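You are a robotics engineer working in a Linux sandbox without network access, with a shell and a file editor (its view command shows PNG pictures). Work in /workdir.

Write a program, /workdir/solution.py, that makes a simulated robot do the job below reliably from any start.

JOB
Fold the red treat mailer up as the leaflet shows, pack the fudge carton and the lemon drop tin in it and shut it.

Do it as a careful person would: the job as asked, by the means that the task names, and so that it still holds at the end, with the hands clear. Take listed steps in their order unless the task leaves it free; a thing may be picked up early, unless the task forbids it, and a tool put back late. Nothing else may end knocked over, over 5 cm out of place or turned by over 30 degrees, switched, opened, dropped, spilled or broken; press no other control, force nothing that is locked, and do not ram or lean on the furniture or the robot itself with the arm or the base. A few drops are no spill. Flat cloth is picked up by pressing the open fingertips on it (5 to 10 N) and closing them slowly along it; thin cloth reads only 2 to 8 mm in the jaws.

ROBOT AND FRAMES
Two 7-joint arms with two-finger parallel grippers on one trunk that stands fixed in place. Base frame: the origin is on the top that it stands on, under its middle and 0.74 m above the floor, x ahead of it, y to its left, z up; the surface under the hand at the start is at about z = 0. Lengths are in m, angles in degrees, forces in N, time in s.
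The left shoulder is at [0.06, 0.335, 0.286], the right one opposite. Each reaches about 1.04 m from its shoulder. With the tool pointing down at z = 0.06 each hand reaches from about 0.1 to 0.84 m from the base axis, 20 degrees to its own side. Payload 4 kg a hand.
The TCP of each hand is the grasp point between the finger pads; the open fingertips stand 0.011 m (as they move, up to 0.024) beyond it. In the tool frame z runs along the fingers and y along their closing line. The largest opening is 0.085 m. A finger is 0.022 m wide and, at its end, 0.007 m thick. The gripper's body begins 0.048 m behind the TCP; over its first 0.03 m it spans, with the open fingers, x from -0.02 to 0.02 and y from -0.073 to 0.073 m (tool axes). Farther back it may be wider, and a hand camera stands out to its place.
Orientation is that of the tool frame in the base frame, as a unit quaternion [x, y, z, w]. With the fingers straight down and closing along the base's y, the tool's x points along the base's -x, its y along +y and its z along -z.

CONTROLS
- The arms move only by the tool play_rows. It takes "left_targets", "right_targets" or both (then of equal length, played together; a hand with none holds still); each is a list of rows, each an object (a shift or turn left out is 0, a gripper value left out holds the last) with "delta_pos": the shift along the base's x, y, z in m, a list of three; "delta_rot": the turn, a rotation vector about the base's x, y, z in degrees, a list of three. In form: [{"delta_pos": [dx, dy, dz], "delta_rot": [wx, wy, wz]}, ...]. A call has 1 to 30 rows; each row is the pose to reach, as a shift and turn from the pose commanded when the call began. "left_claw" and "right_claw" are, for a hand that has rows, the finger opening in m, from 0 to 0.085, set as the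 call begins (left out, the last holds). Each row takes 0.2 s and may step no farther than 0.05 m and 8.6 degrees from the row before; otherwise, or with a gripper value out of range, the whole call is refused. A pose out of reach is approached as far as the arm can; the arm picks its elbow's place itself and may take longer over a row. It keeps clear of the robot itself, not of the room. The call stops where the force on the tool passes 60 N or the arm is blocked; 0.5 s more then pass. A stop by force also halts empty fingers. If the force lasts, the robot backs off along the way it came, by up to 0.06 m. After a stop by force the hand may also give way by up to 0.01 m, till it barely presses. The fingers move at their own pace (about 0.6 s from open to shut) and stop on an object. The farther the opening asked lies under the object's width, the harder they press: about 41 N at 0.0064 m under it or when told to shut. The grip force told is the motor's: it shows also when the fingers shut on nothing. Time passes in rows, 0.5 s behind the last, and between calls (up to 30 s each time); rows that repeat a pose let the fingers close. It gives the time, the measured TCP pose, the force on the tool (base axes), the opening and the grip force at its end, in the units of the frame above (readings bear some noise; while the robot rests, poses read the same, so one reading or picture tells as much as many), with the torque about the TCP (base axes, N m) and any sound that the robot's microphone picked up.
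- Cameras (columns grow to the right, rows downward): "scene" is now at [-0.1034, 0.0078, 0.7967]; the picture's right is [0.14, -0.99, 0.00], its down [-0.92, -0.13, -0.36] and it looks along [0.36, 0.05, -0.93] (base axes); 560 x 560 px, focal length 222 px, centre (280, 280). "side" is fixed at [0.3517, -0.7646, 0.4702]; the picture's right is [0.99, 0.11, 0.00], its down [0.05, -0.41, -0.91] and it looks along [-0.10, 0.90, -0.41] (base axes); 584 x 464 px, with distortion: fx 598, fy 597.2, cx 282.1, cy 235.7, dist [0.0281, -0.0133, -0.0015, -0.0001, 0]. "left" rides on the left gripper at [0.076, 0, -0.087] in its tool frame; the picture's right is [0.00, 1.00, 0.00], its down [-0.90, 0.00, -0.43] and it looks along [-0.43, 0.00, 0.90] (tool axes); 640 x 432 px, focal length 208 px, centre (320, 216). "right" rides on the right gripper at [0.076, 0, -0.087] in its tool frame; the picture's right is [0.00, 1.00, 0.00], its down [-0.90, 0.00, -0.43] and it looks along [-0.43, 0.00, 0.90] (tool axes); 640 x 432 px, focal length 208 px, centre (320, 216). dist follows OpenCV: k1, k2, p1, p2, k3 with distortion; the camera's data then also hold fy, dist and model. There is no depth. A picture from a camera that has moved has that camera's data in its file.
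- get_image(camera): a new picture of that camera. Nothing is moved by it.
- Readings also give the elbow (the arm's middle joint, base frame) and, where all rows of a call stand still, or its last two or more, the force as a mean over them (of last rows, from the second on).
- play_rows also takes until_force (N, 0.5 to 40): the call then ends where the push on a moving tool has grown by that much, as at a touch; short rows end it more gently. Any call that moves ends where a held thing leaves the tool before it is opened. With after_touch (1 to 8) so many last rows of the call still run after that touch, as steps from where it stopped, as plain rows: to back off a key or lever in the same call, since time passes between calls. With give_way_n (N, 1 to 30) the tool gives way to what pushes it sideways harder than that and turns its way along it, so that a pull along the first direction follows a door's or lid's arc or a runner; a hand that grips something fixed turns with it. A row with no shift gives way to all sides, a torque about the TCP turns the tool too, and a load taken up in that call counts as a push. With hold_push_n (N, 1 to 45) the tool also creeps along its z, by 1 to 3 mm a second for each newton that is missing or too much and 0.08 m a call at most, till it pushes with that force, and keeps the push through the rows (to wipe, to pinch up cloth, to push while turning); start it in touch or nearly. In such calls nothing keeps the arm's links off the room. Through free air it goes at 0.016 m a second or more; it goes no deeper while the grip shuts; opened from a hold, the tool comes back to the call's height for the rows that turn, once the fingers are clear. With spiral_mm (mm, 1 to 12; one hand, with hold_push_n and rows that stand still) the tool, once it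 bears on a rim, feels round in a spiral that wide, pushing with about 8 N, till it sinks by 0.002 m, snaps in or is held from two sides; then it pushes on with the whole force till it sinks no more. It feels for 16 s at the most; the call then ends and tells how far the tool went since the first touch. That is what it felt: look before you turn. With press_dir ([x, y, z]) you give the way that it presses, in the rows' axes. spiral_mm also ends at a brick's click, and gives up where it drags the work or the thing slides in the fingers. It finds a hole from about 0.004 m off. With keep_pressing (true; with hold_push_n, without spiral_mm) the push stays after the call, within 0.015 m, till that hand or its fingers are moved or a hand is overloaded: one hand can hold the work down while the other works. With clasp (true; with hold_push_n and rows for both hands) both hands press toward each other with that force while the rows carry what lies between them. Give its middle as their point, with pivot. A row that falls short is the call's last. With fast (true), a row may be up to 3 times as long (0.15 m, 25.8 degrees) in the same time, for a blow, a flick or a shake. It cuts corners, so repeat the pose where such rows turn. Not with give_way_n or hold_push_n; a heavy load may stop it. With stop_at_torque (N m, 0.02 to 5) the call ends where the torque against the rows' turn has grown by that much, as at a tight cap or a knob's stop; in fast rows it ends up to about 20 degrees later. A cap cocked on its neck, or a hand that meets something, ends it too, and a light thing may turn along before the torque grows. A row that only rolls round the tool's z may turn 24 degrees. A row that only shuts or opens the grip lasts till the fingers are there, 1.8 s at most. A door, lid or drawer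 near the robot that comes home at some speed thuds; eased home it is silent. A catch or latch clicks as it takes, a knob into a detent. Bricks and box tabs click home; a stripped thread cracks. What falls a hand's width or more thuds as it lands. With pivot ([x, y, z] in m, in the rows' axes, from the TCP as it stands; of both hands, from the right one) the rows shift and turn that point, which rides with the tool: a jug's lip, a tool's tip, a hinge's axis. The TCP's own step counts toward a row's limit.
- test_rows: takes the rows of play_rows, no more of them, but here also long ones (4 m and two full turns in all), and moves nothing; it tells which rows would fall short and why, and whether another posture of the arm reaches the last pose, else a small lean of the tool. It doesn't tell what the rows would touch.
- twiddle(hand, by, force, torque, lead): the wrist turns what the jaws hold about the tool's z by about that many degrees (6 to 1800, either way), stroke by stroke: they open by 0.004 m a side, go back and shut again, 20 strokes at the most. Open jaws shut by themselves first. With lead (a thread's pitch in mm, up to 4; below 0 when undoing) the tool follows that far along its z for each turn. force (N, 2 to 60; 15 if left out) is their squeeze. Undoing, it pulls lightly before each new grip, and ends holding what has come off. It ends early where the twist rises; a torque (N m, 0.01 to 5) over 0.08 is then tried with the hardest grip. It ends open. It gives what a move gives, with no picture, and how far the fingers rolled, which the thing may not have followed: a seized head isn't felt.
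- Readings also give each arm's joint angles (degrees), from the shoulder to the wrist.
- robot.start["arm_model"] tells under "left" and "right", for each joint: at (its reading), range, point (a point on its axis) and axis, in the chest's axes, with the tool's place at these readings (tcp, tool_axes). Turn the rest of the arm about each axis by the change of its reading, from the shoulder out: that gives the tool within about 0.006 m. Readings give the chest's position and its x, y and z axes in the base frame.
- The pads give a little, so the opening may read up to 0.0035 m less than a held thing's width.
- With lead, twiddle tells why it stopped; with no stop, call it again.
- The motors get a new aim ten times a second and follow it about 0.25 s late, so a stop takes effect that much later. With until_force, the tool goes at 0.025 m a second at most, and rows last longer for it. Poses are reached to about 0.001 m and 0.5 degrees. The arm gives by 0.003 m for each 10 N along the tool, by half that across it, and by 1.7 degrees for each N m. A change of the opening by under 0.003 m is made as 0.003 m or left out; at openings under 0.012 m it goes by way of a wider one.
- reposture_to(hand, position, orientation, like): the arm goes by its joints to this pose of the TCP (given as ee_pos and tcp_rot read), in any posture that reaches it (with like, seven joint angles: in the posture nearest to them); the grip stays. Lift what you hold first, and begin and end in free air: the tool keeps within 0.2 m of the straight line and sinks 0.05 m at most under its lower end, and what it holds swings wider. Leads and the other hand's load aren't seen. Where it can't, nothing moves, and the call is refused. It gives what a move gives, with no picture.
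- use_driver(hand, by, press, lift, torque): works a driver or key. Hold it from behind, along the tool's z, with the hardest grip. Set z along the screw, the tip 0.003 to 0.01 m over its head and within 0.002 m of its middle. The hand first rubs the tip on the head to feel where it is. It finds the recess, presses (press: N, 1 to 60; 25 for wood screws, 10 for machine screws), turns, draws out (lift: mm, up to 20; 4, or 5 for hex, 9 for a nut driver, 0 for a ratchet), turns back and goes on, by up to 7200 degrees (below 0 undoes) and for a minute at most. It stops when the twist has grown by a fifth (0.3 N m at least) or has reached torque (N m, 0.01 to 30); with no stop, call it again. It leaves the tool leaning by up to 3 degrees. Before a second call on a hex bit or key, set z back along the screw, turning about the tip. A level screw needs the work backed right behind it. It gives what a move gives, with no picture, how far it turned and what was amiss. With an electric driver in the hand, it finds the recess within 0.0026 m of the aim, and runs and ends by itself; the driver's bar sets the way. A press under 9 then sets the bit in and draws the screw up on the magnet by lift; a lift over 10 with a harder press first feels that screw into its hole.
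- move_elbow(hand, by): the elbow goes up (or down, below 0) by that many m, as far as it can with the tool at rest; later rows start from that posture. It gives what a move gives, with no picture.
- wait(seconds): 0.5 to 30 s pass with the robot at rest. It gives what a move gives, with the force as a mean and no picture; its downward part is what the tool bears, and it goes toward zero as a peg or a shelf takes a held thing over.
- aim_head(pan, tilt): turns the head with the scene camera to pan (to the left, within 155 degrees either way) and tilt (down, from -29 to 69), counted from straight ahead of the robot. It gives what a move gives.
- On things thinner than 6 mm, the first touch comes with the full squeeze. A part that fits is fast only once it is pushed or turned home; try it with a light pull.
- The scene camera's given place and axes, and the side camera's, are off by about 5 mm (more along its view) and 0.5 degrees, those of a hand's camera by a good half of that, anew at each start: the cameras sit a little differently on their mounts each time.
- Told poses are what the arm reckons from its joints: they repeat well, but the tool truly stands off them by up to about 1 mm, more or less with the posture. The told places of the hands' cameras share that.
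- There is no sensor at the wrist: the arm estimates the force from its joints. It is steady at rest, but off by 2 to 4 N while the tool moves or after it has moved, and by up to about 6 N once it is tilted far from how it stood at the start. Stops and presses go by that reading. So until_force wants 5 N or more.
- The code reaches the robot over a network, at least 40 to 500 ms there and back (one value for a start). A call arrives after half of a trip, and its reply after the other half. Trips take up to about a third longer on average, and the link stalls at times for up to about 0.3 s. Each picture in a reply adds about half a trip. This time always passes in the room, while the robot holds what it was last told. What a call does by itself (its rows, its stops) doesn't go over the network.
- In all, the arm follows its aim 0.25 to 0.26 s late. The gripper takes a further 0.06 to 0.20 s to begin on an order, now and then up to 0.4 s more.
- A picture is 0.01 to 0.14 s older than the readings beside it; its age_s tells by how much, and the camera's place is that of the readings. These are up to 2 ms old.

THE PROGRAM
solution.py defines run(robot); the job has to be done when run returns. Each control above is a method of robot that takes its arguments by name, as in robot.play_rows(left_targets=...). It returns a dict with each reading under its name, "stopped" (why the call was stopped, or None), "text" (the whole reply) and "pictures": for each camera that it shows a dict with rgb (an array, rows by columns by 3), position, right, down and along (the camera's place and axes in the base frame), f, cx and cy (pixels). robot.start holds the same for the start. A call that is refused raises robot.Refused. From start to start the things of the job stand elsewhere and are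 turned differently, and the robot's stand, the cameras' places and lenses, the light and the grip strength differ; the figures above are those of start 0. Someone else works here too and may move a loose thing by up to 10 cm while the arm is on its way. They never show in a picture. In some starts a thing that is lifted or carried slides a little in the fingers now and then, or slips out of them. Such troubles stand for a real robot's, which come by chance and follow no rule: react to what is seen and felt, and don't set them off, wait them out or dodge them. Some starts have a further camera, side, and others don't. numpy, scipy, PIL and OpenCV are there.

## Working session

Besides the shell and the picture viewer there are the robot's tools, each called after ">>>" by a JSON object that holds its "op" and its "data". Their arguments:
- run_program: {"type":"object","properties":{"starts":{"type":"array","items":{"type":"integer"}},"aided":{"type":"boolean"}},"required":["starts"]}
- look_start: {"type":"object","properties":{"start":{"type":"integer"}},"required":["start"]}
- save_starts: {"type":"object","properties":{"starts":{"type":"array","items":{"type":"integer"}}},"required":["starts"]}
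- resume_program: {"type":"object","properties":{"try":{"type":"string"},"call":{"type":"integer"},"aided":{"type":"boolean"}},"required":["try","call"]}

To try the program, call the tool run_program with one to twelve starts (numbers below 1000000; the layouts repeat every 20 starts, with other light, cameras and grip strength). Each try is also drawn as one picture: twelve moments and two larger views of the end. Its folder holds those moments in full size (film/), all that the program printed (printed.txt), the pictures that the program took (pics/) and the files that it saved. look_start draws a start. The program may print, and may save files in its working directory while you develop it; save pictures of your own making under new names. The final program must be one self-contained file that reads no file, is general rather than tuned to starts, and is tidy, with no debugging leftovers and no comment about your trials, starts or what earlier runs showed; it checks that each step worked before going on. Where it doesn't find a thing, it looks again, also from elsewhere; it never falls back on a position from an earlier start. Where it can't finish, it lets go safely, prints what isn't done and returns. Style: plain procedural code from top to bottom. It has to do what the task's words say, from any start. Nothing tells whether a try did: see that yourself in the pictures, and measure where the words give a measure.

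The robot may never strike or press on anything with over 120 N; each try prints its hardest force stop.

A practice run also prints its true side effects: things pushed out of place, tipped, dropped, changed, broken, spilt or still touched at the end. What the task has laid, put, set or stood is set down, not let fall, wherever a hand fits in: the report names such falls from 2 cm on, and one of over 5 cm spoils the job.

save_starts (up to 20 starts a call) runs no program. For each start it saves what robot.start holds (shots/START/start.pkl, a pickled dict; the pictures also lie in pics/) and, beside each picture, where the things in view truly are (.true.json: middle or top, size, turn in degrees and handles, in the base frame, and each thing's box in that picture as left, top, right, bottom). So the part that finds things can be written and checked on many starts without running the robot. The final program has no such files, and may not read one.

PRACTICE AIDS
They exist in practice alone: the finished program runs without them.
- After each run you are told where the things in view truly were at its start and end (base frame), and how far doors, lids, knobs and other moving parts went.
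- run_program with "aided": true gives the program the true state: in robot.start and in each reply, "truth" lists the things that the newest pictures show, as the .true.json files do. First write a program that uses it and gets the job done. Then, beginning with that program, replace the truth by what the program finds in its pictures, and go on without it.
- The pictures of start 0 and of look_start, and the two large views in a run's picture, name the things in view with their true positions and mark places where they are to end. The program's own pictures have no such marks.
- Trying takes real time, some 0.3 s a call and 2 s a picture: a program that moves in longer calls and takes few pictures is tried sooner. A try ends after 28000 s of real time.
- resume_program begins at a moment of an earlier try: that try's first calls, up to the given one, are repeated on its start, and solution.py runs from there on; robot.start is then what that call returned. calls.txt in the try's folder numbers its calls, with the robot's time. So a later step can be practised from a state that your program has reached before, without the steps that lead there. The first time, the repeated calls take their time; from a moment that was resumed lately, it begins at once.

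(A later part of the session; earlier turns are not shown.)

```bash
cd /workdir && cat dev/dbg.py dev/sim.py t.py mk.sh
```

```text
# ---- development only
SHORT = {"front wall": "fw", "back wall": "bw", "lid": "lid", "tuck flap": "tf"}
def true_now(cams=("side",)):
    seen = {}
    for c in cams:
        for t in state["robot"].get_image(camera=c).get("truth") or []:
            n = t["name"].replace("red treat mailer ", "")
            seen[SHORT.get(n, "".join(w[0] for w in n.split()) if "now" in t and " " in n else n)] = t
    return seen
def note(what, *vals):
    r = state["reading"]
    s = " ".join(str(np.round(v, 1)) if not isinstance(v, (str, bool, np.bool_)) else str(v) for v in vals)
    if "touch" in vars(state["robot"]) or what in LOOK:
        T = true_now(LOOK.get(what, ("side",))); m = T.get("red treat mailer")
        if m:
            d = turned(1000 * np.array(m["centre"][:2]) - state["box"][:2], -state["box"][2])
            s += " | off %.1f %.1f %.1f tilt %d" % (*d, wrap(m["yaw"] - state["box"][2]), m["tilt"])
        s += " " + " ".join("%s=%.0f" % (n, t["now"]) for n, t in sorted(T.items()) if abs(t.get("now", 0)) > 1.5 and re.search(ONLY[0], n))
    if "touch" in vars(state["robot"]):
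        s += "\n      touch " + " ".join("%s~%s:%.0f" % (a.replace("left_", "L").replace("right_", "R"), b, f) for (a, b), f in state["robot"].touch.items() if f > .5 and not ("pad" in a and b in ("floor", "table", "fw", "tf", "bw", "lid"))); state["robot"].touch.clear()
        if ELB[0]: s += " E " + " ".join("%s%d..%d q6>%d" % (h[0], *e) for h, e in state["robot"].elb.items() if e[0] < 999); state["robot"].elb = dict.fromkeys(HANDS, (999, -999, 999))
    elif ELB[0]:
        s += " | elb L%s R%s q7 %d %d" % (np.round(np.array(r["left_elbow"][1:]) * 100).astype(int), np.round(np.array(r["right_elbow"][1:]) * 100).astype(int), r["left_joint angles"][6], r["right_joint angles"][6])
    print("%4.0f %s %s" % (r["time_s"], what, s.replace("\n      touch ", " || ")))
def true_box(cams=("scene",)):
    m = true_now(cams)["red treat mailer"]
    state["box"] = np.array([1000 * m["centre"][0], 1000 * m["centre"][1], m["yaw"]])
def begin(robot):
    state.update(robot=robot if "touch" in vars(robot) else trace(robot), reading=robot.start, pose={}, arms=robot.start.get("arm_model") or ARMS)
    for h in HANDS: state["pose"][h] = measured(h)
    if "touch" in vars(robot):
        for h in HANDS: state["pose"][h][3] = -180 if h == "left" else 180
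LOOK = {}; ONLY = ['.']; ELB = [0]
def err(*hands):
    return " ".join("%s d%s z%.1f F%s" % (h[0].upper(), np.round((measured(h) - state["pose"][h])[:3], 1), measured(h)[2], np.round(force(h)).astype(int)) for h in hands or HANDS)
def trace(robot):
    real = robot.play_rows
    def call(**k):
        r = real(**k)
        if r["stopped"] or "sound" in r["text"].lower(): print("     >", (r["stopped"] or "")[:70], *[l[:90] for l in r["text"].split("\n") if "sound" in l.lower()])
        return r
    class Proxy:
        def __getattr__(s, n): return call if n == "play_rows" else getattr(robot, n)
    return Proxy()
ARMS = {'left': {'at': [1.15, 17.63, -34.16, 82.27, 9.88, 83.07, 144.77], 'range': [[-175.0, 175.0], [-126.0, 126.0], [-175.0, 175.0], [2.0, 145.0], [-175.0, 175.0], [-117.0, 117.0], [-175.0, 175.0]], 'point': [[0.06, 0.33, -0.1283], [0.0601, 0.3354, 0.0], [0.1239, 0.3405, 0.2005], [0.1841, 0.334, 0.4021], [0.3496, 0.2094, 0.3782], [0.4354, 0.1486, 0.3654], [0.4354, 0.1484, 0.198]], 'axis': [[0.0, 0.0, -1.0], [0.02, 0.9998, 0.0], [0.3028, -0.0061, 0.9531], [0.5516, 0.8166, -0.17], [0.8109, -0.5727, -0.1202], [0.577, 0.8168, 0.0003], [0.0006, 0.0, -1.0]], 'slides': [False, False, False, False, False, False, False], 'tcp': [0.4355, 0.1484, 0.0559], 'tool_axes': [[-1.0, 0.0001, -0.0006], [0.0001, 1.0, 0.0], [0.0006, 0.0, -1.0]]}, 'right': {'at': [-17.6, 15.78, -50.48, 88.52, 12.21, 81.33, 146.36], 'range': [[-175.0, 175.0], [-126.0, 126.0], [-175.0, 175.0], [2.0, 145.0], [-175.0, 175.0], [-117.0, 117.0], [-175.0, 175.0]], 'point': [[0.06, -0.33, -0.1283], [0.0584, -0.3351, 0.0], [0.111, -0.3585, 0.2025], [0.1622, -0.3705, 0.4063], [0.3306, -0.251, 0.3767], [0.4177, -0.1928, 0.3611], [0.4179, -0.1923, 0.1936]], 'axis': [[0.0, 0.0, 1.0], [0.3023, 0.9532, 0.0], [-0.2592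, 0.0822, -0.9623], [-0.5152, 0.831, 0.2098], [-0.8233, -0.5479, 0.1481], [-0.5539, 0.8326, 0.0007], [-0.0019, -0.0021, 1.0]], 'slides': [False, False, False, False, False, False, False], 'tcp': [0.4182, -0.192, 0.0516], 'tool_axes': [[-1.0, 0.0, -0.0019], [0.0, 1.0, 0.0021], [0.0019, 0.0021, -1.0]]}}
import sys,pickle,time,glob; sys.path.insert(0,'dev')
from mock import *
def program():
    G={}
    for f in sorted(glob.glob('dev/p[0-9]_*.py'))+['dev/dbg.py']: exec(compile(open(f).read(),f,'exec'),G)
    return G
def stage(code,load=None,save=None,film=0,view=None,n=12,**k):
    G=program();R=Robot(**k);R.film=film
    if view: R.view=view
    if load:
        z=pickle.load(open(f'dev/{load}.pkl','rb'));R.load(z[0])
    G['begin'](R);G['R']=R;G['true_box']()
    if load: G['state'].update(z[1])
    t=time.time()
    try: exec(code,G)
    except G['GiveUp'] as e: G['note']('GIVEUP '+str(e))
    if save: pickle.dump((R.save(),{k:v for k,v in G['state'].items() if k not in('robot','reading')}),open(f'dev/{save}.pkl','wb'))
    if R.frames: R.sheet(n)
    print('real %.0f s'%(time.time()-t)); return R
import sys; sys.path.insert(0,'dev')
from sim import *
stage('''
ONLY[0]="^(bw|fw|.[fb]e|.lw)";ELB[0]=1
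true_box();turn_box();true_box();set_elbow("right",190);fold_ears(-1); grip_front_wall(-1); slide_box(-1,SIDES_POSE+(0,-30,0));
fly({"left":[aside("left",200)]});set_elbow("left",170);fold_ears(1)
''',load='walls',save='ears')
stage('''
ONLY[0]="^(bw|fw|r|lbe)";R.latch=False;ELB[0]=1;true_box()
curl_side(1);hold_back_wall(-1);roll_side(1)
''',load='ears',film=3,view=(-80,10,1.0,(0,0,0)),n=16)
#!/bin/bash
# usage: mk.sh 'body of run'   -> solution.py (dev build)
cd /workdir; (cat dev/p[0-9]_*.py dev/dbg.py; python3 - "$1" <<'P'
import sys,textwrap
print("\ndef run(robot):\n    begin(robot)\n    try:\n"+textwrap.indent(sys.argv[1],' '*8)+"\n    except GiveUp as e:\n        LOOK['GIVEUP']=('side','scene'); note('GIVEUP', str(e))")
P
) > solution.py; python3 -m py_compile solution.py
```

```bash
cd /workdir && cat dev/mock.py
```

```text
"""Local stand-in: floating grippers + hinged card. Same call API as the robot (no arms, no pictures)."""
import numpy as np, mujoco, cv2
from scipy.spatial.transform import Rotation as Ro
from PIL import Image
HT=1.55
def mir(P): return [(-x,y) for x,y in P]
def rect(x0,x1,y0,y1): return [(x0,y0),(x1,y0),(x1,y1),(x0,y1)]
EAR=[(90,54),(133,54),(137,58),(137,91),(114,105.5),(90,107)]
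WING=[(82,112),(92,113.5),(103,119),(116,132),(131,154),(131,185),(82,202)]
PAN={'floor':(None,rect(-93.3,93.3,-51.4,51.4),None,None,0),
 'fw':('floor',rect(-90,90,-109.4,-51.4),(0,-51.4),(-1,0),180),
 'bw':('floor',rect(-90,90,51.4,109.4),(0,51.4),(1,0),180),
 'lid':('bw',rect(-82,82,109.4,209.1),(0,109.4),(1,0),164),
 'tf':('lid',[(-77,209.1),(77,209.1),(77,245),(71,256),(60,261),(-60,261),(-71,256),(-77,245)],(0,209.1),(1,0),154)}
for n,s in (('r',1),('l',-1)):
    f=(lambda P:P) if s>0 else mir
    PAN[n+'be']=('bw',f(EAR),(90*s,0),(0,-s),53)
    PAN[n+'fe']=('fw',f([(x,-y) for x,y in EAR]),(90*s,0),(0,-s),53)
    PAN[n+'lw']=('lid',f(WING),(82*s,0),(0,-s),90)
    PAN[n+'ow']=('floor',f(rect(93.3,151.3,-53,53)),(93.3*s,0),(0,-s),103)
    PAN[n+'wt']=(n+'ow',f(rect(151.3,158,-49,49)),(151.3*s,0),(0,-s),98)
    PAN[n+'iw']=(n+'wt',f([(158,-48.5),(213.8,-45.5),(213.8,45.5),(158,48.5)]),(158*s,0),(0,-s),97)
def v(*a): return ' '.join('%g'%(x/1000) for x in a)
def xml(box,items,mu):
    A='';
    def body(n):
        nonlocal A
        par,P,h,ax,L=PAN[n]
        A+=f'<mesh name="{n}" vertex="{" ".join(v(x,y,z) for x,y in P for z in (-HT,HT))}"/>'
        s=f'<body name="{n}"'+(f' pos="{v(box[0],box[1],HT)}" euler="0 0 {box[2]}"><freejoint name="box"/>' if par is None else f'><joint name="{n}" pos="{v(*h,0)}" axis="{ax[0]} {ax[1]} 0" range="-10 178" stiffness="{.22*L/180}" damping="{.012*L/180}" frictionloss="{.22*L/180*.06}" armature="2e-5"/>')
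        (x0,y0),(x1,y1)=np.min(P,0),np.max(P,0)
        shape=f'type="box" pos="{v((x0+x1)/2,(y0+y1)/2,0)}" size="{v((x1-x0)/2,(y1-y0)/2,HT)}"' if len(P)==4 and 'iw' not in n else f'type="mesh" mesh="{n}"'
        s+=f'<geom name="{n}" {shape} density="150" friction="{mu}" rgba=".8 .15 .12 1"/>'
        return s+''.join(body(c) for c in PAN if PAN[c][0]==n)+'</body>'
    B=body('floor');ACT='';EQ='';EX=''
    for n in 'rl': EX+=f'<exclude body1="{n}ow" body2="{n}iw"/><exclude body1="floor" body2="{n}iw"/>'
    for h,bit in (('left',2),('right',4)):
        c=f'contype="{bit}" conaffinity="{7-bit}" rgba=".2 .2 .2 1" mass="0.01"'
        def bx(n,x0,x1,y0,y1,h0,h1,e=''): return f'<geom name="{h}_{n}" type="box" pos="{v((x0+x1)/2,(y0+y1)/2,-(h0+h1)/2)}" size="{v(abs(x1-x0)/2,abs(y1-y0)/2,abs(h1-h0)/2)}" {c} {e}/>'
        def hull(n,P,x):
            nonlocal A
            A+=f'<mesh name="{h}_{n}" vertex="{" ".join(v(xx,y,-hh) for y,hh in P for xx in (-x,x))}"/>'
            return f'<geom name="{h}_{n}" type="mesh" mesh="{h}_{n}" {c} friction="0.6"/>'
        B+=f'<body name="{h}_t" mocap="true"><site name="{h}_t"/></body><body name="{h}" gravcomp="1"><joint type="free" name="{h}" damping="0"/><inertial pos="0 0 0" mass="0.5" diaginertia=".004 .004 .004"/><site name="{h}"/>'
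        B+=hull('palm',[(-19,49),(19,49),(39,80),(37,100),(-37,100),(-39,80)],12)+f'<geom name="{h}_cyl" type="cylinder" pos="0 0 -.2" size=".038 .1" {c}/>'
        B+=bx('back',-56,-30,-16,16,85,121)+bx('cam',63,98,-15,15,84,113)+bx('stalk',37,70,-8,8,102,122)+bx('vis',37,76,-46,46,135,166)+f'<geom name="{h}_wrist" type="sphere" pos="0 0 -.309" size=".065" {c}/>'
        for k,s in (('a',1),('b',-1)):
            m=lambda P:[(s*y,hh) for y,hh in P]
            LIM='solimplimit=".95 .99 .001" solreflimit=".005 1"'
            B+=f'<body name="{h}{k}d" gravcomp="1"><joint name="{h}{k}3" pos="{v(0,s*30.6,-83.5)}" axis="{s} 0 0" armature="5e-3" damping=".3"/>'+hull('drv'+k,m([(30,78),(60,82),(60,93),(30,89)]),7)
            B+=f'<body name="{h}{k}c" gravcomp="1"><joint name="{h}{k}4" pos="{v(0,s*62.1,-87.2)}" axis="{s} 0 0" range="-90 0" armature="1e-3" {LIM}/>'+hull('coup'+k,m([(63,37),(73,37),(68,92),(56,92),(54,80)]),17)+'</body></body>'
            B+=f'<body gravcomp="1"><joint name="{h}{k}1" pos="{v(0,s*13.2,-77.5)}" axis="{s} 0 0" armature="1e-3" range="-17 50" stiffness=".025" springref="150" damping=".002"/>'+hull('link'+k,m([(46,29),(55,36),(17,82),(9,74)]),19)
            B+=f'<body name="{h}{k}f" gravcomp="1"><joint name="{h}{k}2" pos="{v(0,s*50.2,-33.5)}" axis="{s} 0 0" armature="1e-3" range="-55 50"/>'+bx('pad'+k,-11,11,s*42.7,s*49.7,-11,26.5,'friction="0.9" priority="1" solref="0.004 1" solimp=".95 .99 .001"')+hull('bk'+k,m([(49.7,-4.5),(54.5,-4.5),(55.5,30),(49.7,30)]),10)+hull('fol'+k,m([(47,27),(55,27),(72,34),(72,44),(47,40)]),13)+'</body></body>'
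            EQ+=f'<connect body1="{h}{k}f" body2="{h}{k}c" anchor="{v(0,s*68.2,-40)}" solref=".005 1" solimp=".95 .99 .001"/>'
        EQ+=f'<joint joint1="{h}b3" joint2="{h}a3" polycoef="0 1 0 0 0" solref=".004 1" solimp=".99 .999 .001"/>'
        EX+=''.join(f'<exclude body1="{h}{k}f" body2="{h}{k}c"/>' for k in 'ab')
        B+='</body>'
        for i,kp in enumerate((5000,5000,3300,34,34,34)):
            ACT+=f'<position site="{h}" refsite="{h}_t" gear="{" ".join("1" if j==i else "0" for j in range(6))}" kp="{kp}"/>'
        ACT+=f'<position joint="{h}a3" kp="60" forcerange="-4 4"/>'
    (cx,cy,ca),(tx,ty)=items
    B+=f'<body name="carton" pos="{v(cx,cy,9)}" euler="0 0 {ca}"><freejoint/><geom name="carton" type="box" size="{v(47.5,21,9)}" mass=".06" friction="{mu}" rgba=".1 .1 .6 1"/></body><body name="tin" pos="{v(tx,ty,8.5)}"><freejoint/><geom name="tin" type="cylinder" size="{v(25.5,8.5)}" mass=".035" friction="{mu}" rgba=".9 .8 .1 1"/></body>'
    for n in 'rl': EQ+=f'<connect name="{n}tab" body1="{n}iw" body2="floor" anchor="0 0 0" active="false" solref=".01 1"/>'
    return f'<mujoco><option timestep="0.002" integrator="implicitfast" cone="elliptic" impratio="10" noslip_iterations="4"><flag multiccd="enable"/></option><default><geom solref=".006 1" solimp=".95 .99 .001"/></default><asset>{A}</asset><worldbody><geom name="table" type="plane" size="2 2 1" friction="{mu}"/><geom name="LEAFLET" type="box" size=".002 .5 .16" pos=".621 0 .13" euler="0 35 0" contype="1" conaffinity="6" rgba="1 1 1 1"/><geom name="POST" type="box" size=".05 .025 .045" pos=".025 0 .045" contype="1" conaffinity="6" rgba="1 1 1 1"/>{B}</worldbody><contact>{EX}<pair geom1="left_pada" geom2="left_padb" solref=".004 1"/><pair geom1="right_pada" geom2="right_padb" solref=".004 1"/></contact><equality>{EQ}</equality><actuator>{ACT}</actuator></mujoco>'
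import pickle
ST=pickle.load(open('shots/0/start.pkl','rb'));AM=ST['arm_model']
def fk(h,q):
    M=AM[h];R=np.eye(3);t=np.array(ST['chest position']);P=[];A=[]
    for a,z,p,ax in zip(q,M['at'],np.array(M['point']),np.array(M['axis'])):
        w=R@p+t;P.append(w);A.append(R@ax);R=R@cv2.Rodrigues(ax*np.radians(a-z))[0];t=w-R@p
    return R@M['tcp']+t,R@np.array(M['tool_axes']).T,np.array(P),np.array(A)
def ik(h,q,p,Rg,n=3):
    for _ in range(n):
        t,R,P,A=fk(h,q);e=np.r_[p-t,cv2.Rodrigues(Rg.as_matrix()@R.T)[0].ravel()];J=np.r_[np.cross(A,t-P).T,A.T]
        q=q+np.degrees(J.T@np.linalg.solve(J@J.T+1e-5*np.eye(6),e))
    return q
class Refused(Exception): pass
class Robot:
    Refused=Refused
    def __init__(s,box=(285,-105,0),items=((200,-360,0),(400,-360)),mu=0.45,keep=0.58,iso=1.0,curl=True):
        s.m=m=mujoco.MjModel.from_xml_string(xml(box,items,mu)); s.d=d=mujoco.MjData(m)
        if not curl:
            for h in ('left','right'):
                for k in 'ab': m.joint(h+k+'4').range[0]=-.002
        s.J=[n for n in PAN if n!='floor']; s.qa=np.array([m.joint(n).qposadr[0] for n in s.J]); s.mx=np.zeros(len(s.J)); s.keep=keep; s.iso=iso
        s.cmd={};s.w={};s.wc={};s.log=[];s.touch={};s.frames=[]
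        s.q={h:np.array(ST[h+'_joint angles']) for h in AM}
        for h in ('left','right'):
            s.cmd[h]=(np.array(ST[h+'_ee_pos']),Ro.from_quat([0,1,0,0])); a=m.joint(h).qposadr[0]; d.qpos[a:a+7]=[*ST[h+'_ee_pos'],0,0,1,0]; s.w[h]=s.wc[h]=.085
            a=m.joint(h).dofadr[0]; m.dof_damping[a:a+6]=[90,90,90,.7,.7,.7]
        s.aim=dict(s.cmd); s.tick(10); s.start=s.read()
    def save(s): return dict(arm=dict(s.q),q=s.d.qpos.copy(),t=s.d.time,sp=s.m.qpos_spring.copy(),mx=s.mx.copy(),cmd=dict(s.cmd),w=dict(s.w),eq=s.d.eq_active.copy(),ed=s.m.eq_data.copy())
    def load(s,z):
        s.q=dict(z['arm']);s.d.qpos[:]=z['q'];s.d.time=z['t'];s.m.qpos_spring[:]=z['sp'];s.mx=z['mx'].copy();s.cmd=dict(z['cmd']);s.aim=dict(s.cmd);s.w=dict(z['w']);s.wc=dict(s.w);s.d.eq_active[:]=z['eq'];s.m.eq_data[:]=z['ed'];s.tick(1);s.start=s.read()
    def ang(s): return dict(zip(s.J,np.degrees(s.d.qpos[s.qa])))
    def tick(s,n=1):
        m,d=s.m,s.d
        for _ in range(n):
            for i,h in enumerate(('left','right')):
                d.mocap_pos[i]=s.aim[h][0]; d.mocap_quat[i]=np.roll(s.aim[h][1].as_quat(),1)
                s.wc[h]+=np.clip(s.w[h]-s.wc[h],-.003,.003)
                d.ctrl[7*i+6]=np.arcsin(37/57.5)-np.arcsin((s.wc[h]*500-5.7-(2 if s.wc[h]<.001 else 0))/57.5)
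            mujoco.mj_step(m,d,10)
            q=np.degrees(d.qpos[s.qa]);q0=np.degrees(m.qpos_spring[s.qa]); s.mx=np.maximum(s.mx,q)
            e=q-q0; lim=12+(1-s.keep)*np.where(e>0,np.maximum(q,s.mx*s.iso),s.mx*s.iso)
            q0+=np.sign(e)*(np.maximum(abs(e)-lim,0)+np.maximum(np.minimum(abs(e),lim)-.82*lim,0)*.02/2.5); m.qpos_spring[s.qa]=np.radians(q0)
            for k,sg in (('r',1),('l',-1)):
                E=m.equality(k+'tab').id
                if not d.eq_active[E] and q[s.J.index(k+'iw')]>50:
                    b=d.body(k+'iw');f=d.body('floor');p=f.xmat.reshape(3,3).T@(b.xpos+b.xmat.reshape(3,3)@[sg*.2138,0,0]-f.xpos)
                    if abs(p[0]-sg*.0866)<.0015 and p[2]<.0045 and s.latch: m.eq_data[E][:6]=[sg*.2138,0,0,sg*.0866,0,.0022]; d.eq_active[E]=1; s.sound='a click'
            for h in s.cmd:
                for k in 'ab':
                    c=-np.degrees(d.joint(h+k+'4').qpos[0])
                    if c>3: s.touch[(h+'_'+k,'CURL')]=max(s.touch.get((h+'_'+k,'CURL'),0),c)
            for i in range(d.ncon):
                a,b=m.geom(d.contact[i].geom1).name,m.geom(d.contact[i].geom2).name
                if '_' in a+b:
                    f=np.zeros(6);mujoco.mj_contactForce(m,d,i,f);k=tuple(sorted((a,b),key=lambda n:'_' not in n))
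                    if f[0]>.05 and a[:4]!=b[:4]: s.touch[k]=max(s.touch.get(k,0),f[0])
    sound=None; latch=True; elb={'left':(999,-999,999),'right':(999,-999,999)}
    def pose(s,h): b=s.d.body(h); return b.xpos.copy(),Ro.from_quat(np.roll(b.xquat,-1))
    def force(s,h):
        i=7*(h=='right'); return -s.aim[h][1].apply(s.d.actuator_force[i:i+3])
    def read(s,stopped=None):
        r=dict(stopped=stopped,time_s=s.d.time,text='sound: '+s.sound if s.sound else '',pictures={},truth=s.truth()); s.sound=None
        for h in s.cmd:
            p,R=s.pose(h); a=s.d.joint(h+'a3').qpos[0]
            r.update({h+'_ee_pos':list(p),h+'_tcp_rot':list(R.as_quat()),h+'_force':list(s.force(h)),h+'_gripper_width':max(0,(57.5*np.sin(np.arcsin(37/57.5)-a)+5.7)/500),h+'_grasp_force':abs(s.d.actuator_force[7*(h=='right')+6])*10,h+'_elbow':list(fk(h,s.q[h])[2][3]),h+'_joint angles':list(s.q[h])})
        r.update({k:ST[k] for k in ('arm_model','chest axes','chest position')})
        return r
    def truth(s):
        T=[]
        for n,b in (('red treat mailer','floor'),('fudge carton','carton'),('lemon drop tin','tin')):
            b=s.d.body(b);M=b.xmat.reshape(3,3);T.append(dict(name=n,centre=list(np.round(b.xpos,4)),yaw=round(np.degrees(np.arctan2(M[1,0],M[0,0])),1),tilt=round(np.degrees(np.arccos(min(1,M[2,2]))))))
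        return T+[dict(name=n,now=a) for n,a in s.ang().items()]
    def get_image(s,camera): return dict(stopped=None,text='',pictures={},truth=s.truth())
    def reposture_to(s,hand,position,orientation,like):
        q0=s.q[hand];q1=s.q[hand]=ik(hand,np.array(like),np.array(position),Ro.from_quat(orientation));n=int(25+abs(q1-q0).max()*2.5);p0=s.aim[hand][0];dev=0
        for t in np.linspace(0,1,n):
            p,R=fk(hand,q0+(q1-q0)*t)[:2];s.aim[hand]=(p,Ro.from_matrix(R));s.tick();dev=max(dev,np.linalg.norm(p-p0-(position-p0)*t))
        s.touch[(hand+'_swing','mm')]=1000*dev;s.cmd[hand]=s.aim[hand]=(np.array(position),Ro.from_quat(orientation));s.tick(15);return s.read()
    def aim_head(s,**k): return s.read()
    def wait(s,seconds): s.tick(int(seconds*50)+20); return s.read()
    def play_rows(s,left_targets=None,right_targets=None,left_claw=None,right_claw=None,until_force=None,hold_push_n=None,press_dir=None,fast=False):
        T={h:t for h,t in (('left',left_targets),('right',right_targets)) if t}
        for h,w in (('left',left_claw),('right',right_claw)):
            if w is not None: assert h in T and 0<=w<=.085; s.w[h]=w
        P={h:[s.cmd[h]]+[(s.cmd[h][0]+r['delta_pos'],Ro.from_rotvec(r['delta_rot'],degrees=True)*s.cmd[h][1]) for r in T[h]] for h in T}
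        n=len(next(iter(T.values()))); assert 1<=n<=30 and all(len(t)==n for t in T.values())
        for h in T:
            for a,b in zip(P[h],P[h][1:]):
                assert np.linalg.norm(a[0]-b[0])<=.05 and np.degrees((b[1]*a[1].inv()).magnitude())<=8.6,'row too long'
                w=1000*b[0]+b[1].apply([0,0,-310]);dd=np.linalg.norm(w-(60,335 if h=='left' else -335,286))
                if dd<260: k=(h+'_wrist','HOLE');s.touch[k]=max(s.touch.get(k,0),261-dd)
                if abs(w[1])>355: k=(h+'_wrist','WIDE');s.touch[k]=max(s.touch.get(k,0),abs(w[1])-354)
            P[h]+=[P[h][-1]]*3
        off=np.zeros(3);F0={h:s.force(h) for h in T};stop=None
        for i in range(n+3):
            k=10 if not until_force else max(10,int(max(np.linalg.norm(P[h][i+1][0]-P[h][i][0]) for h in T)/.0005))
            for j in range(k):
                for h in T:
                    (p0,R0),(p1,R1)=P[h][i:i+2];t=(j+1)/k
                    if hold_push_n: off+=np.array(press_dir)*np.clip((hold_push_n+s.force(h)@press_dir)*.002,-.016,.016)*.02
                    s.aim[h]=(p0+(p1-p0)*t+off,Ro.from_rotvec((R1*R0.inv()).as_rotvec()*t)*R0)
                s.tick()
                for h in T:
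                    if np.linalg.norm(s.force(h))>60: stop='force'
                    if until_force and np.linalg.norm(s.force(h)-F0[h])>until_force: stop='touch'
                if stop: break
            for h in T:
                s.q[h]=q=ik(h,s.q[h],*s.aim[h]);e=abs(fk(h,q)[2][3][1])*1000;lo,hi=np.array(AM[h]['range']).T;o=np.maximum(lo+3-q,q-hi+3)
                e=fk(h,q)[2][3][1]*(1000 if h=='left' else -1000);s.elb[h]=(min(s.elb[h][0],e),max(s.elb[h][1],e),min(s.elb[h][2],q[5]))
                pass
                if o.max()>0: k=(h+'_q%d'%(o.argmax()+1),'LIMIT');s.touch[k]=max(s.touch.get(k,0),o.max()+1)
            if stop: break
            if s.film and i%s.film==s.film-1: s.snap()
        for h in s.cmd: s.cmd[h]=s.aim[h]=(s.pose(h)[0],s.aim[h][1]) if stop else s.aim[h]
        s.tick(10); return s.read(stop)
    film=0; view=(-90,15)
    def snap(s,label=''):
        m,d=s.m,s.d;f=d.body('floor');M=f.xmat.reshape(3,3);yaw=np.arctan2(M[1,0],M[0,0]);az,el=np.radians(s.view[:2]);az+=yaw
        e=np.array([np.cos(az)*np.cos(el),np.sin(az)*np.cos(el),np.sin(el)]);r=np.array([-np.sin(az),np.cos(az),0]);u=np.cross(e,r);sc=s.view[2] if len(s.view)>2 else 1.0
        c=np.array([*f.xpos[:2],.085/sc])+(M@np.array(s.view[3])/1000 if len(s.view)>3 else 0);im=np.full((260,380,3),235,np.uint8);L=[]
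        for g in range(3,m.ngeom):
            t=m.geom_type[g];z=m.geom_size[g]
            if t==7: i=m.geom_dataid[g];V=m.mesh_vert[m.mesh_vertadr[i]:m.mesh_vertadr[i]+m.mesh_vertnum[i]]
            elif t==6: V=np.array([(a,b,k) for a in(-1,1) for b in(-1,1) for k in(-1,1)])*z
            elif t==5: V=np.array([(z[0]*np.cos(a),z[0]*np.sin(a),k*z[1]) for a in np.arange(12)*np.pi/6 for k in(-1,1)])
            else: continue
            V=V@d.geom_xmat[g].reshape(3,3).T+d.geom_xpos[g]-c;n=m.geom(g).name
            L.append(((V@e).mean()-(n=='floor'),cv2.convexHull((16*np.c_[190+V@r*1000*sc,130-V@u*1000*sc]).astype(np.int32)),(90,140,220) if n.startswith('left_') else (90,200,120) if n.startswith('right_') else tuple(int(255*x) for x in m.geom_rgba[g][:3])))
        for _,H,col in sorted(L,key=lambda a:a[0]):
            o=im.copy();cv2.fillConvexPoly(o,H,col,16,4);im=cv2.addWeighted(o,.55,im,.45,0);cv2.polylines(im,[H],True,(0,0,0),1,16,4)
        cv2.putText(im,'%.1f %s'%(d.time,label),(3,12),0,.42,(0,0,0));s.frames.append(im)
    def sheet(s,n=12,cols=4):
        F=[s.frames[i] for i in np.unique(np.linspace(0,len(s.frames)-1,n).astype(int))];F+=[F[0]*0]*(-len(F)%cols)
        Image.fromarray(np.vstack([np.hstack(F[i:i+cols]) for i in range(0,len(F),cols)])).save('v.png')
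```

```bash
cd /workdir && ls runs runs/038_start13 runs/038_start13/film start0/pics; cat shots/13/pics/*scene.true.json 2>/dev/null | head -c 3000; ls shots/13 shots/13/*; nproc; free -g
```

```text
runs:
002_start0
003_start0
004_start10
005_start10
006_start10
007_start10
008_start10
009_start10
010_start10
011_start0
012_start13
013_start13
014_start13
015_start13
016_start13
017_start13
018_start13
019_start13
020_start13
021_start13
022_start13
023_start13
024_start13
025_start13
026_start13
027_start13
028_start13
029_start13
030_start13
031_start13
032_start13
033_start13
034_start0
035_start13
036_start13
037_start13
038_start13

runs/038_start13:
calls.txt
film
film.png
pics
printed.txt
solution.py

runs/038_start13/film:
00_283s.png
01_283s.png
02_303s.png
03_303s.png
04_303s.png
05_303s.png
06_320s.png
07_320s.png
08_320s.png
09_320s.png
10_322s.png
11_322s.png

start0/pics:
000_left.json
000_left.png
000_right.json
000_right.png
000_scene.json
000_scene.png
000_side.json
000_side.png
{"time_s": 0.0, "things": [{"name": "red treat mailer", "centre": [0.36, -0.087, 0.002], "size": [0.186, 0.103, 0.003], "yaw": -29.0, "tilt": 0, "foot_top_z": [0.0, 0.003], "box": [220, 260, 262, 314]}, {"name": "fudge carton", "centre": [0.44, -0.376, 0.009], "size": [0.095, 0.042, 0.018], "yaw": -93.0, "tilt": 0, "foot_top_z": [0.0, 0.018], "box": [298, 228, 328, 247]}, {"name": "red treat mailer inside", "top": [0.362, -0.084, 0.003], "size": [0.142, 0.076], "yaw": -29.0}, {"name": "lemon drop tin", "centre": [0.256, -0.338, 0.009], "size": [0.051, 0.051, 0.017], "yaw": -63.0, "tilt": 0, "foot_top_z": [0.0, 0.017], "box": [320, 275, 337, 292]}, {"name": "red treat mailer back wall", "centre": [0.399, -0.017, 0.002], "moves": "turns", "axis": [0.87, -0.49, 0.0], "pivot": [0.385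, -0.042, 0.002], "now": -0.0, "shut_open": [90.0, 0.0], "box": [201, 259, 231, 310]}, {"name": "red treat mailer front wall", "centre": [0.321, -0.157, 0.002], "moves": "turns", "axis": [-0.87, 0.49, 0.0], "pivot": [0.335, -0.132, 0.002], "now": 0.0, "shut_open": [90.0, 0.0], "box": [254, 263, 279, 316]}, {"name": "red treat mailer left back ear", "centre": [0.3, 0.037, 0.002], "handles": [[0.284, 0.042, 0.002]], "moves": "turns", "axis": [0.49, 0.87, 0.0], "pivot": [0.321, 0.028, 0.002], "now": 0.0, "shut_open": [90.0, 0.0], "box": [201, 308, 219, 325]}, {"name": "red treat mailer left outer wall", "centre": [0.253, -0.027, 0.002], "moves": "turns", "axis": [0.49, 0.87, 0.0], "pivot": [0.278, -0.041, 0.002], "now": -0.0, "shut_open": [90.0, 0.0], "box": [215, 311, 254, 333]}, {"name": "red treat mailer right back ear", "centre": [0.497, -0.073, 0.002], "handles": [[0.509, -0.085, 0.002]], "moves": "turns", "axis": [-0.49, -0.87, 0.0], "pivot": [0.478, -0.06, 0.002], "now": 0.0, "shut_open": [90.0, 0.0], "box": [215, 248, 233, 260]}, {"name": "red treat mailer lid", "centre": [0.438, 0.052, 0.002], "moves": "turns", "axis": [0.87, -0.49, 0.0], "pivot": [0.413, 0.008, 0.002], "now": -0.0, "shut_open": [90.0, 0.0], "box": [170, 258, 213, 306]}, {"name": "red treat mailer right outer wall", "centre": [0.467, -0.147, 0.002], "moves": "turns", "axis": [-0.49, -0.87, 0.0], "pivot": [0.441, -0.133, 0.002], "now": -0.0, "shut_open": [90.0, 0.0], "box": [231, 245, 265, 262]}, {"name": "red treat mailer left wall top", "centre": [0.225, -0.011, 0.002], "moves": "turns", "axis": [0.49, 0.87, 0.0], "pivot": [0.228, -0.013, 0.002], "now": -0.0, "shut_open": [90.0, 0.0], "box": [216, 329, 250, 335]}, {"name": "red treat mailer left front ear", "centre": [0.223, -0.101, 0.002], "handles":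 [[0.21, -0.089, 0.002]], "moves": "turns", "axis": [0.49, 0.87, 0.0], "pivot": [0.242, -0.114, 0.002], "now": -0.0, "shut_open": [90.0, 0.0], "box": [253, 313, 272, 330]}, {"name": "red treat mailer left lid wing", "centre": [0.348, 0.103, 0.002], "handles": [[0.336, 0.121, 0.002]], "moves": "turns", "axis": [0.49, 0.87, 0.0], "pivot": [0.366, 0.091, 0.002], "now": 0.0, "shut_open": [90.0, 0.0], "box"shots/13/start.pkl

shots/13:
pics
start.pkl

shots/13/pics:
000_left.json
000_left.png
000_left.true.json
000_right.json
000_right.png
000_right.true.json
000_scene.json
000_scene.png
000_scene.true.json
000_side.json
000_side.png
000_side.true.json
2
               total        used        free      shared  buff/cache   available
Mem:               3           0           3           0           0           3
Swap:              0           0           0
```

View /workdir/runs/038_start13/film.png

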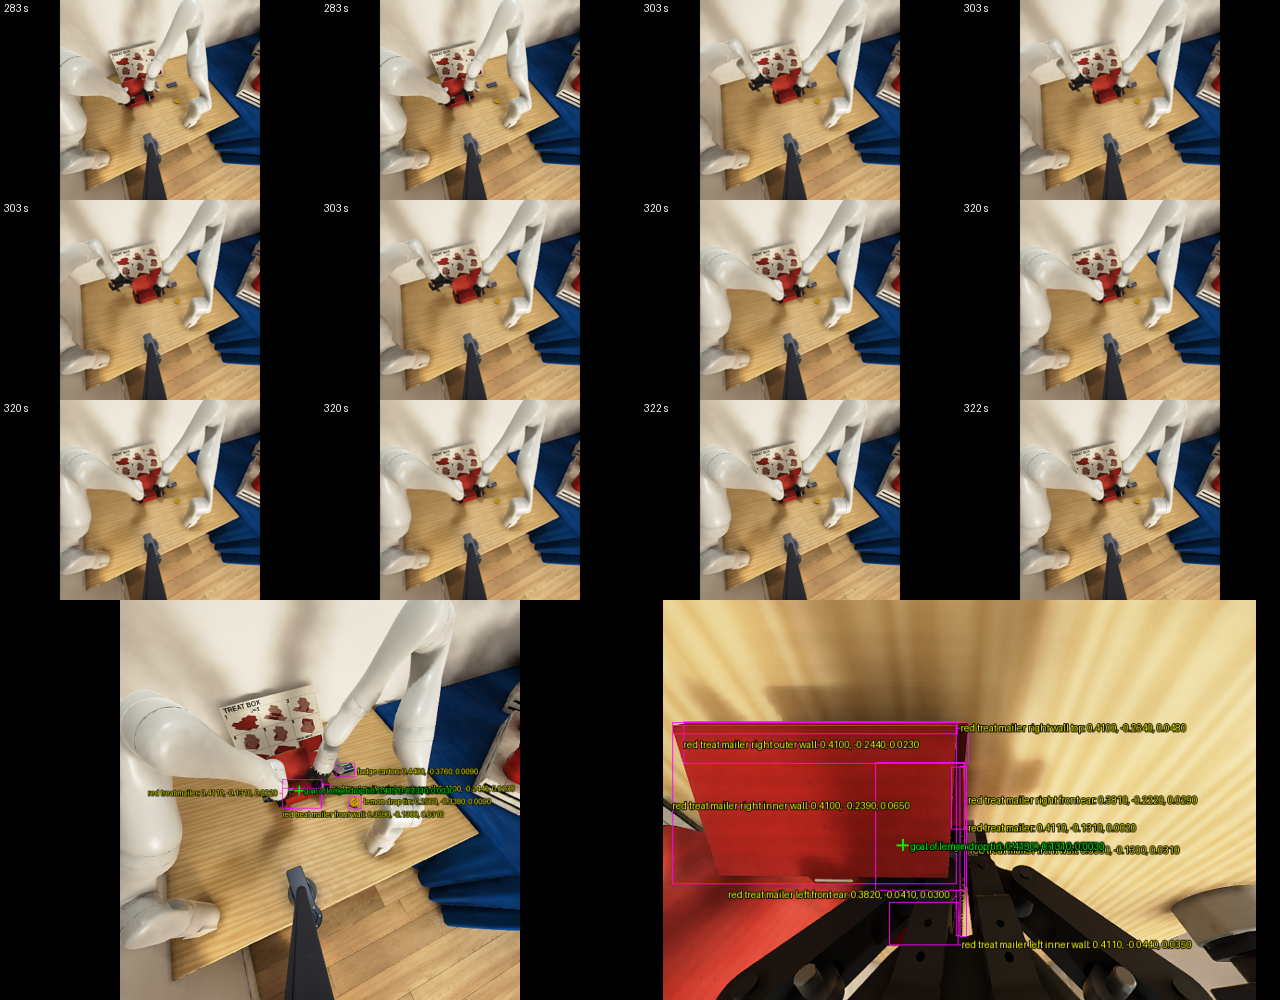

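```bash
cd /workdir && cat runs/038_start13/printed.txt; cat runs/027_start13/printed.txt; sed -n 55,70p runs/027_start13/calls.txt | cut -c1-160
```

```text
 303 q [ 64.4  23.7  40.7 100.1 -28.3  59.8 -12.9] | elb L[18 67] R[-43  62] q7 -12 37
 307 h upright L d[-0.3  0.8 -0.3] z90.3 F[ 1  2 -1] | off 1.0 -0.0 0.0 tilt 0 fw=90 lbe=88 lfe=89 liw=18 low=85 lwt=42 | elb L[17 60] R[-43  62] q7 84 39
 308 h 60.4 L d[-0.1  0.5  0.4] z86.6 F[0 1 1] | off 1.0 1.0 0.0 tilt 0 fw=90 lbe=88 lfe=89 liw=18 low=85 lwt=42 | elb L[17 60] R[-43  62] q7 89 38
 310 h 48.3 L d[0.1 0.3 0.7] z80.9 F[0 1 1] | off 1.0 1.0 0.0 tilt 0 fw=90 lbe=88 lfe=89 liw=24 low=85 lwt=55 | elb L[15 63] R[-43  62] q7 83 38
 311 h 41.4 L d[0.  0.2 1. ] z67.2 F[1 0 2] | off 1.0 1.0 0.0 tilt 0 fw=90 lbe=89 lfe=89 liw=42 low=87 lwt=72 | elb L[12 63] R[-42  62] q7 77 38
 313 h 31.9 L d[-0.7 -0.6  0.9] z51.6 F[ 1 -1  4] | off 1.0 1.0 0.0 tilt 0 fw=90 lbe=89 lfe=89 liw=82 low=88 lwt=65 | elb L[10 61] R[-42  62] q7 80 38
 314 h 21.3 L d[ 0.3 -1.1  4.1] z48.5 F[ 1 -3  8] | off 1.0 1.0 -1.0 tilt 0 fw=90 lbe=89 lfe=89 liw=102 low=89 lwt=60 | elb L[ 9 61] R[-42  62] q7 82 38
 316 h 16.0 L d[-0.3 -1.3  1.6] z46.1 F[ 1 -3  5] | off 0.0 1.0 0.0 tilt 0 fw=90 lbe=89 lfe=89 liw=112 low=90 lwt=58 | elb L[ 9 61] R[-43  62] q7 81 38
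 318 h 9.5 L d[-0.5 -0.9  0.6] z45.1 F[ 0 -3  3] | off 1.0 1.0 0.0 tilt 0 fw=90 lbe=90 lfe=90 liw=122 low=90 lwt=57 | elb L[ 9 60] R[-43  62] q7 82 38
     > stopped in row 4 (left hand): the held thing left the tool; the comman
 321 h 9.1 L d[-0.4 -0.9 -0.1] z36.4 F[ 0 -3  0] | off 1.0 1.0 0.0 tilt 0 fw=90 lbe=90 lfe=90 liw=122 low=90 lwt=58 | elb L[ 8 60] R[-43  62] q7 81 38
 120 swung L d[0.4 0.3 3.2] z45.7 F[0 6 5] | off -0.9 -4.0 0.0 tilt 0 bw=139 fw=77 lbe=-6 rbe=-6 tf=36 | elb L[13 60] R[-27  57] q7 -30 -56
 132 swung L d[ 0.4 -0.2  2.9] z45.4 F[0 5 5] | off -0.9 -4.0 0.0 tilt 0 bw=140 fw=77 lbe=-7 rbe=-7 tf=36 | elb L[13 60] R[-27  57] q7 -30 -56
 135 back wall  | off -0.9 -4.0 0.0 tilt 0 bw=82 fw=77 tf=36 | elb L[24 60] R[-27  57] q7 -6 -56
     > stopped in row 3 (right hand): the held thing left the tool; the comma
 149 slid  | off 1.0 -0.0 0.0 tilt 0 bw=76 fw=90 tf=36 | elb L[28 70] R[-27  64] q7 -54 -103
 158 ear L d[-0.5 -0.4  0.2] z45.2 F[0 2 0] | elb L[24 56] R[-27  64] q7 14 -103
 167 ear L d[ 0.7 -0.   0. ] z52.3 F[2 0 0] | elb L[12 61] R[-27  64] q7 -73 -103
 168 ears  | elb L[21 62] R[-27  64] q7 -41 -103
 176 slid  | off 1.0 -1.0 0.0 tilt 0 bw=74 fw=90 lbe=78 lfe=88 | elb L[17 64] R[-29  67] q7 -59 -107
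 185 ear R d[-0.5 -0.4  0.2] z45.2 F[ 1 -1  2] | elb L[17 64] R[-53  42] q7 -59 -58
 193 ear R d[ 0.4  0.2 -0.3] z52.0 F[ 2 -2  2] | elb L[17 64] R[-21  62] q7 -59 -102
 195 ears  | elb L[17 64] R[-34  62] q7 -59 -75
 199 tilted  | elb L[23 64] R[-49  58] q7 -38 -9
 201 caught  | elb L[17 64] R[-51  57] q7 -57 -8
 203 up R d[-0.5 -0.2  0.1] z100.4 F[ 1  0 -1] | elb L[17 64] R[-49  60] q7 -57 -12
 205 over R d[-0.4 -1.1 -0.2] z79.0 F[ 0 -4  3] | elb L[16 64] R[-43  57] q7 -58 -13
 208 rolled R d[-0.8  0.7  0.8] z45.6 F[ 1 -1  0] | off 2.0 -1.0 0.0 tilt 0 bw=74 fw=90 lbe=78 lfe=88 rbe=89 rfe=89 riw=94 row=88 rwt=55 | elb L[17 64] R[-7 61] q7 -57 -9
 211 pinched 9.9 R d[-0.7 -0.3 -0.5] z45.3 F[1 0 3] | off 1.0 -1.0 0.0 tilt 0 bw=74 fw=90 lbe=78 lfe=88 rbe=90 rfe=90 riw=124 row=90 rwt=54 | elb L[16 64] R[-7 61] q7 -58 -8
 212 pushed 9.5 R d[-0.6 -0.4  4.3] z45.1 F[-2 -2 12] | off 1.0 -1.0 0.0 tilt 0 bw=74 fw=90 lbe=78 lfe=88 rbe=90 rfe=90 riw=123 row=90 rwt=56 | elb L[16 64] R[-7 61] q7 -57 -8
 215 side  | off 1.0 -1.0 0.0 tilt 0 bw=75 fw=90 lbe=78 lfe=88 rbe=80 rfe=87 riw=69 row=51 rwt=32 | elb L[16 64] R[-10  64] q7 -58 -14
55 105.7 s play_rows
56 110.2 s play_rows
57 111.7 s play_rows
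58 112.4 s play_rows
59 114.7 s play_rows
60 119.8 s play_rows
61 119.9 s get_image
62 126.5 s play_rows
63 132.2 s play_rows
64 132.3 s get_image
65 134.7 s play_rows
66 134.7 s get_image
67 134.8 s get_image
68 137.9 s play_rows
69 139.0 s play_rows
70 140.8 s play_rows
```

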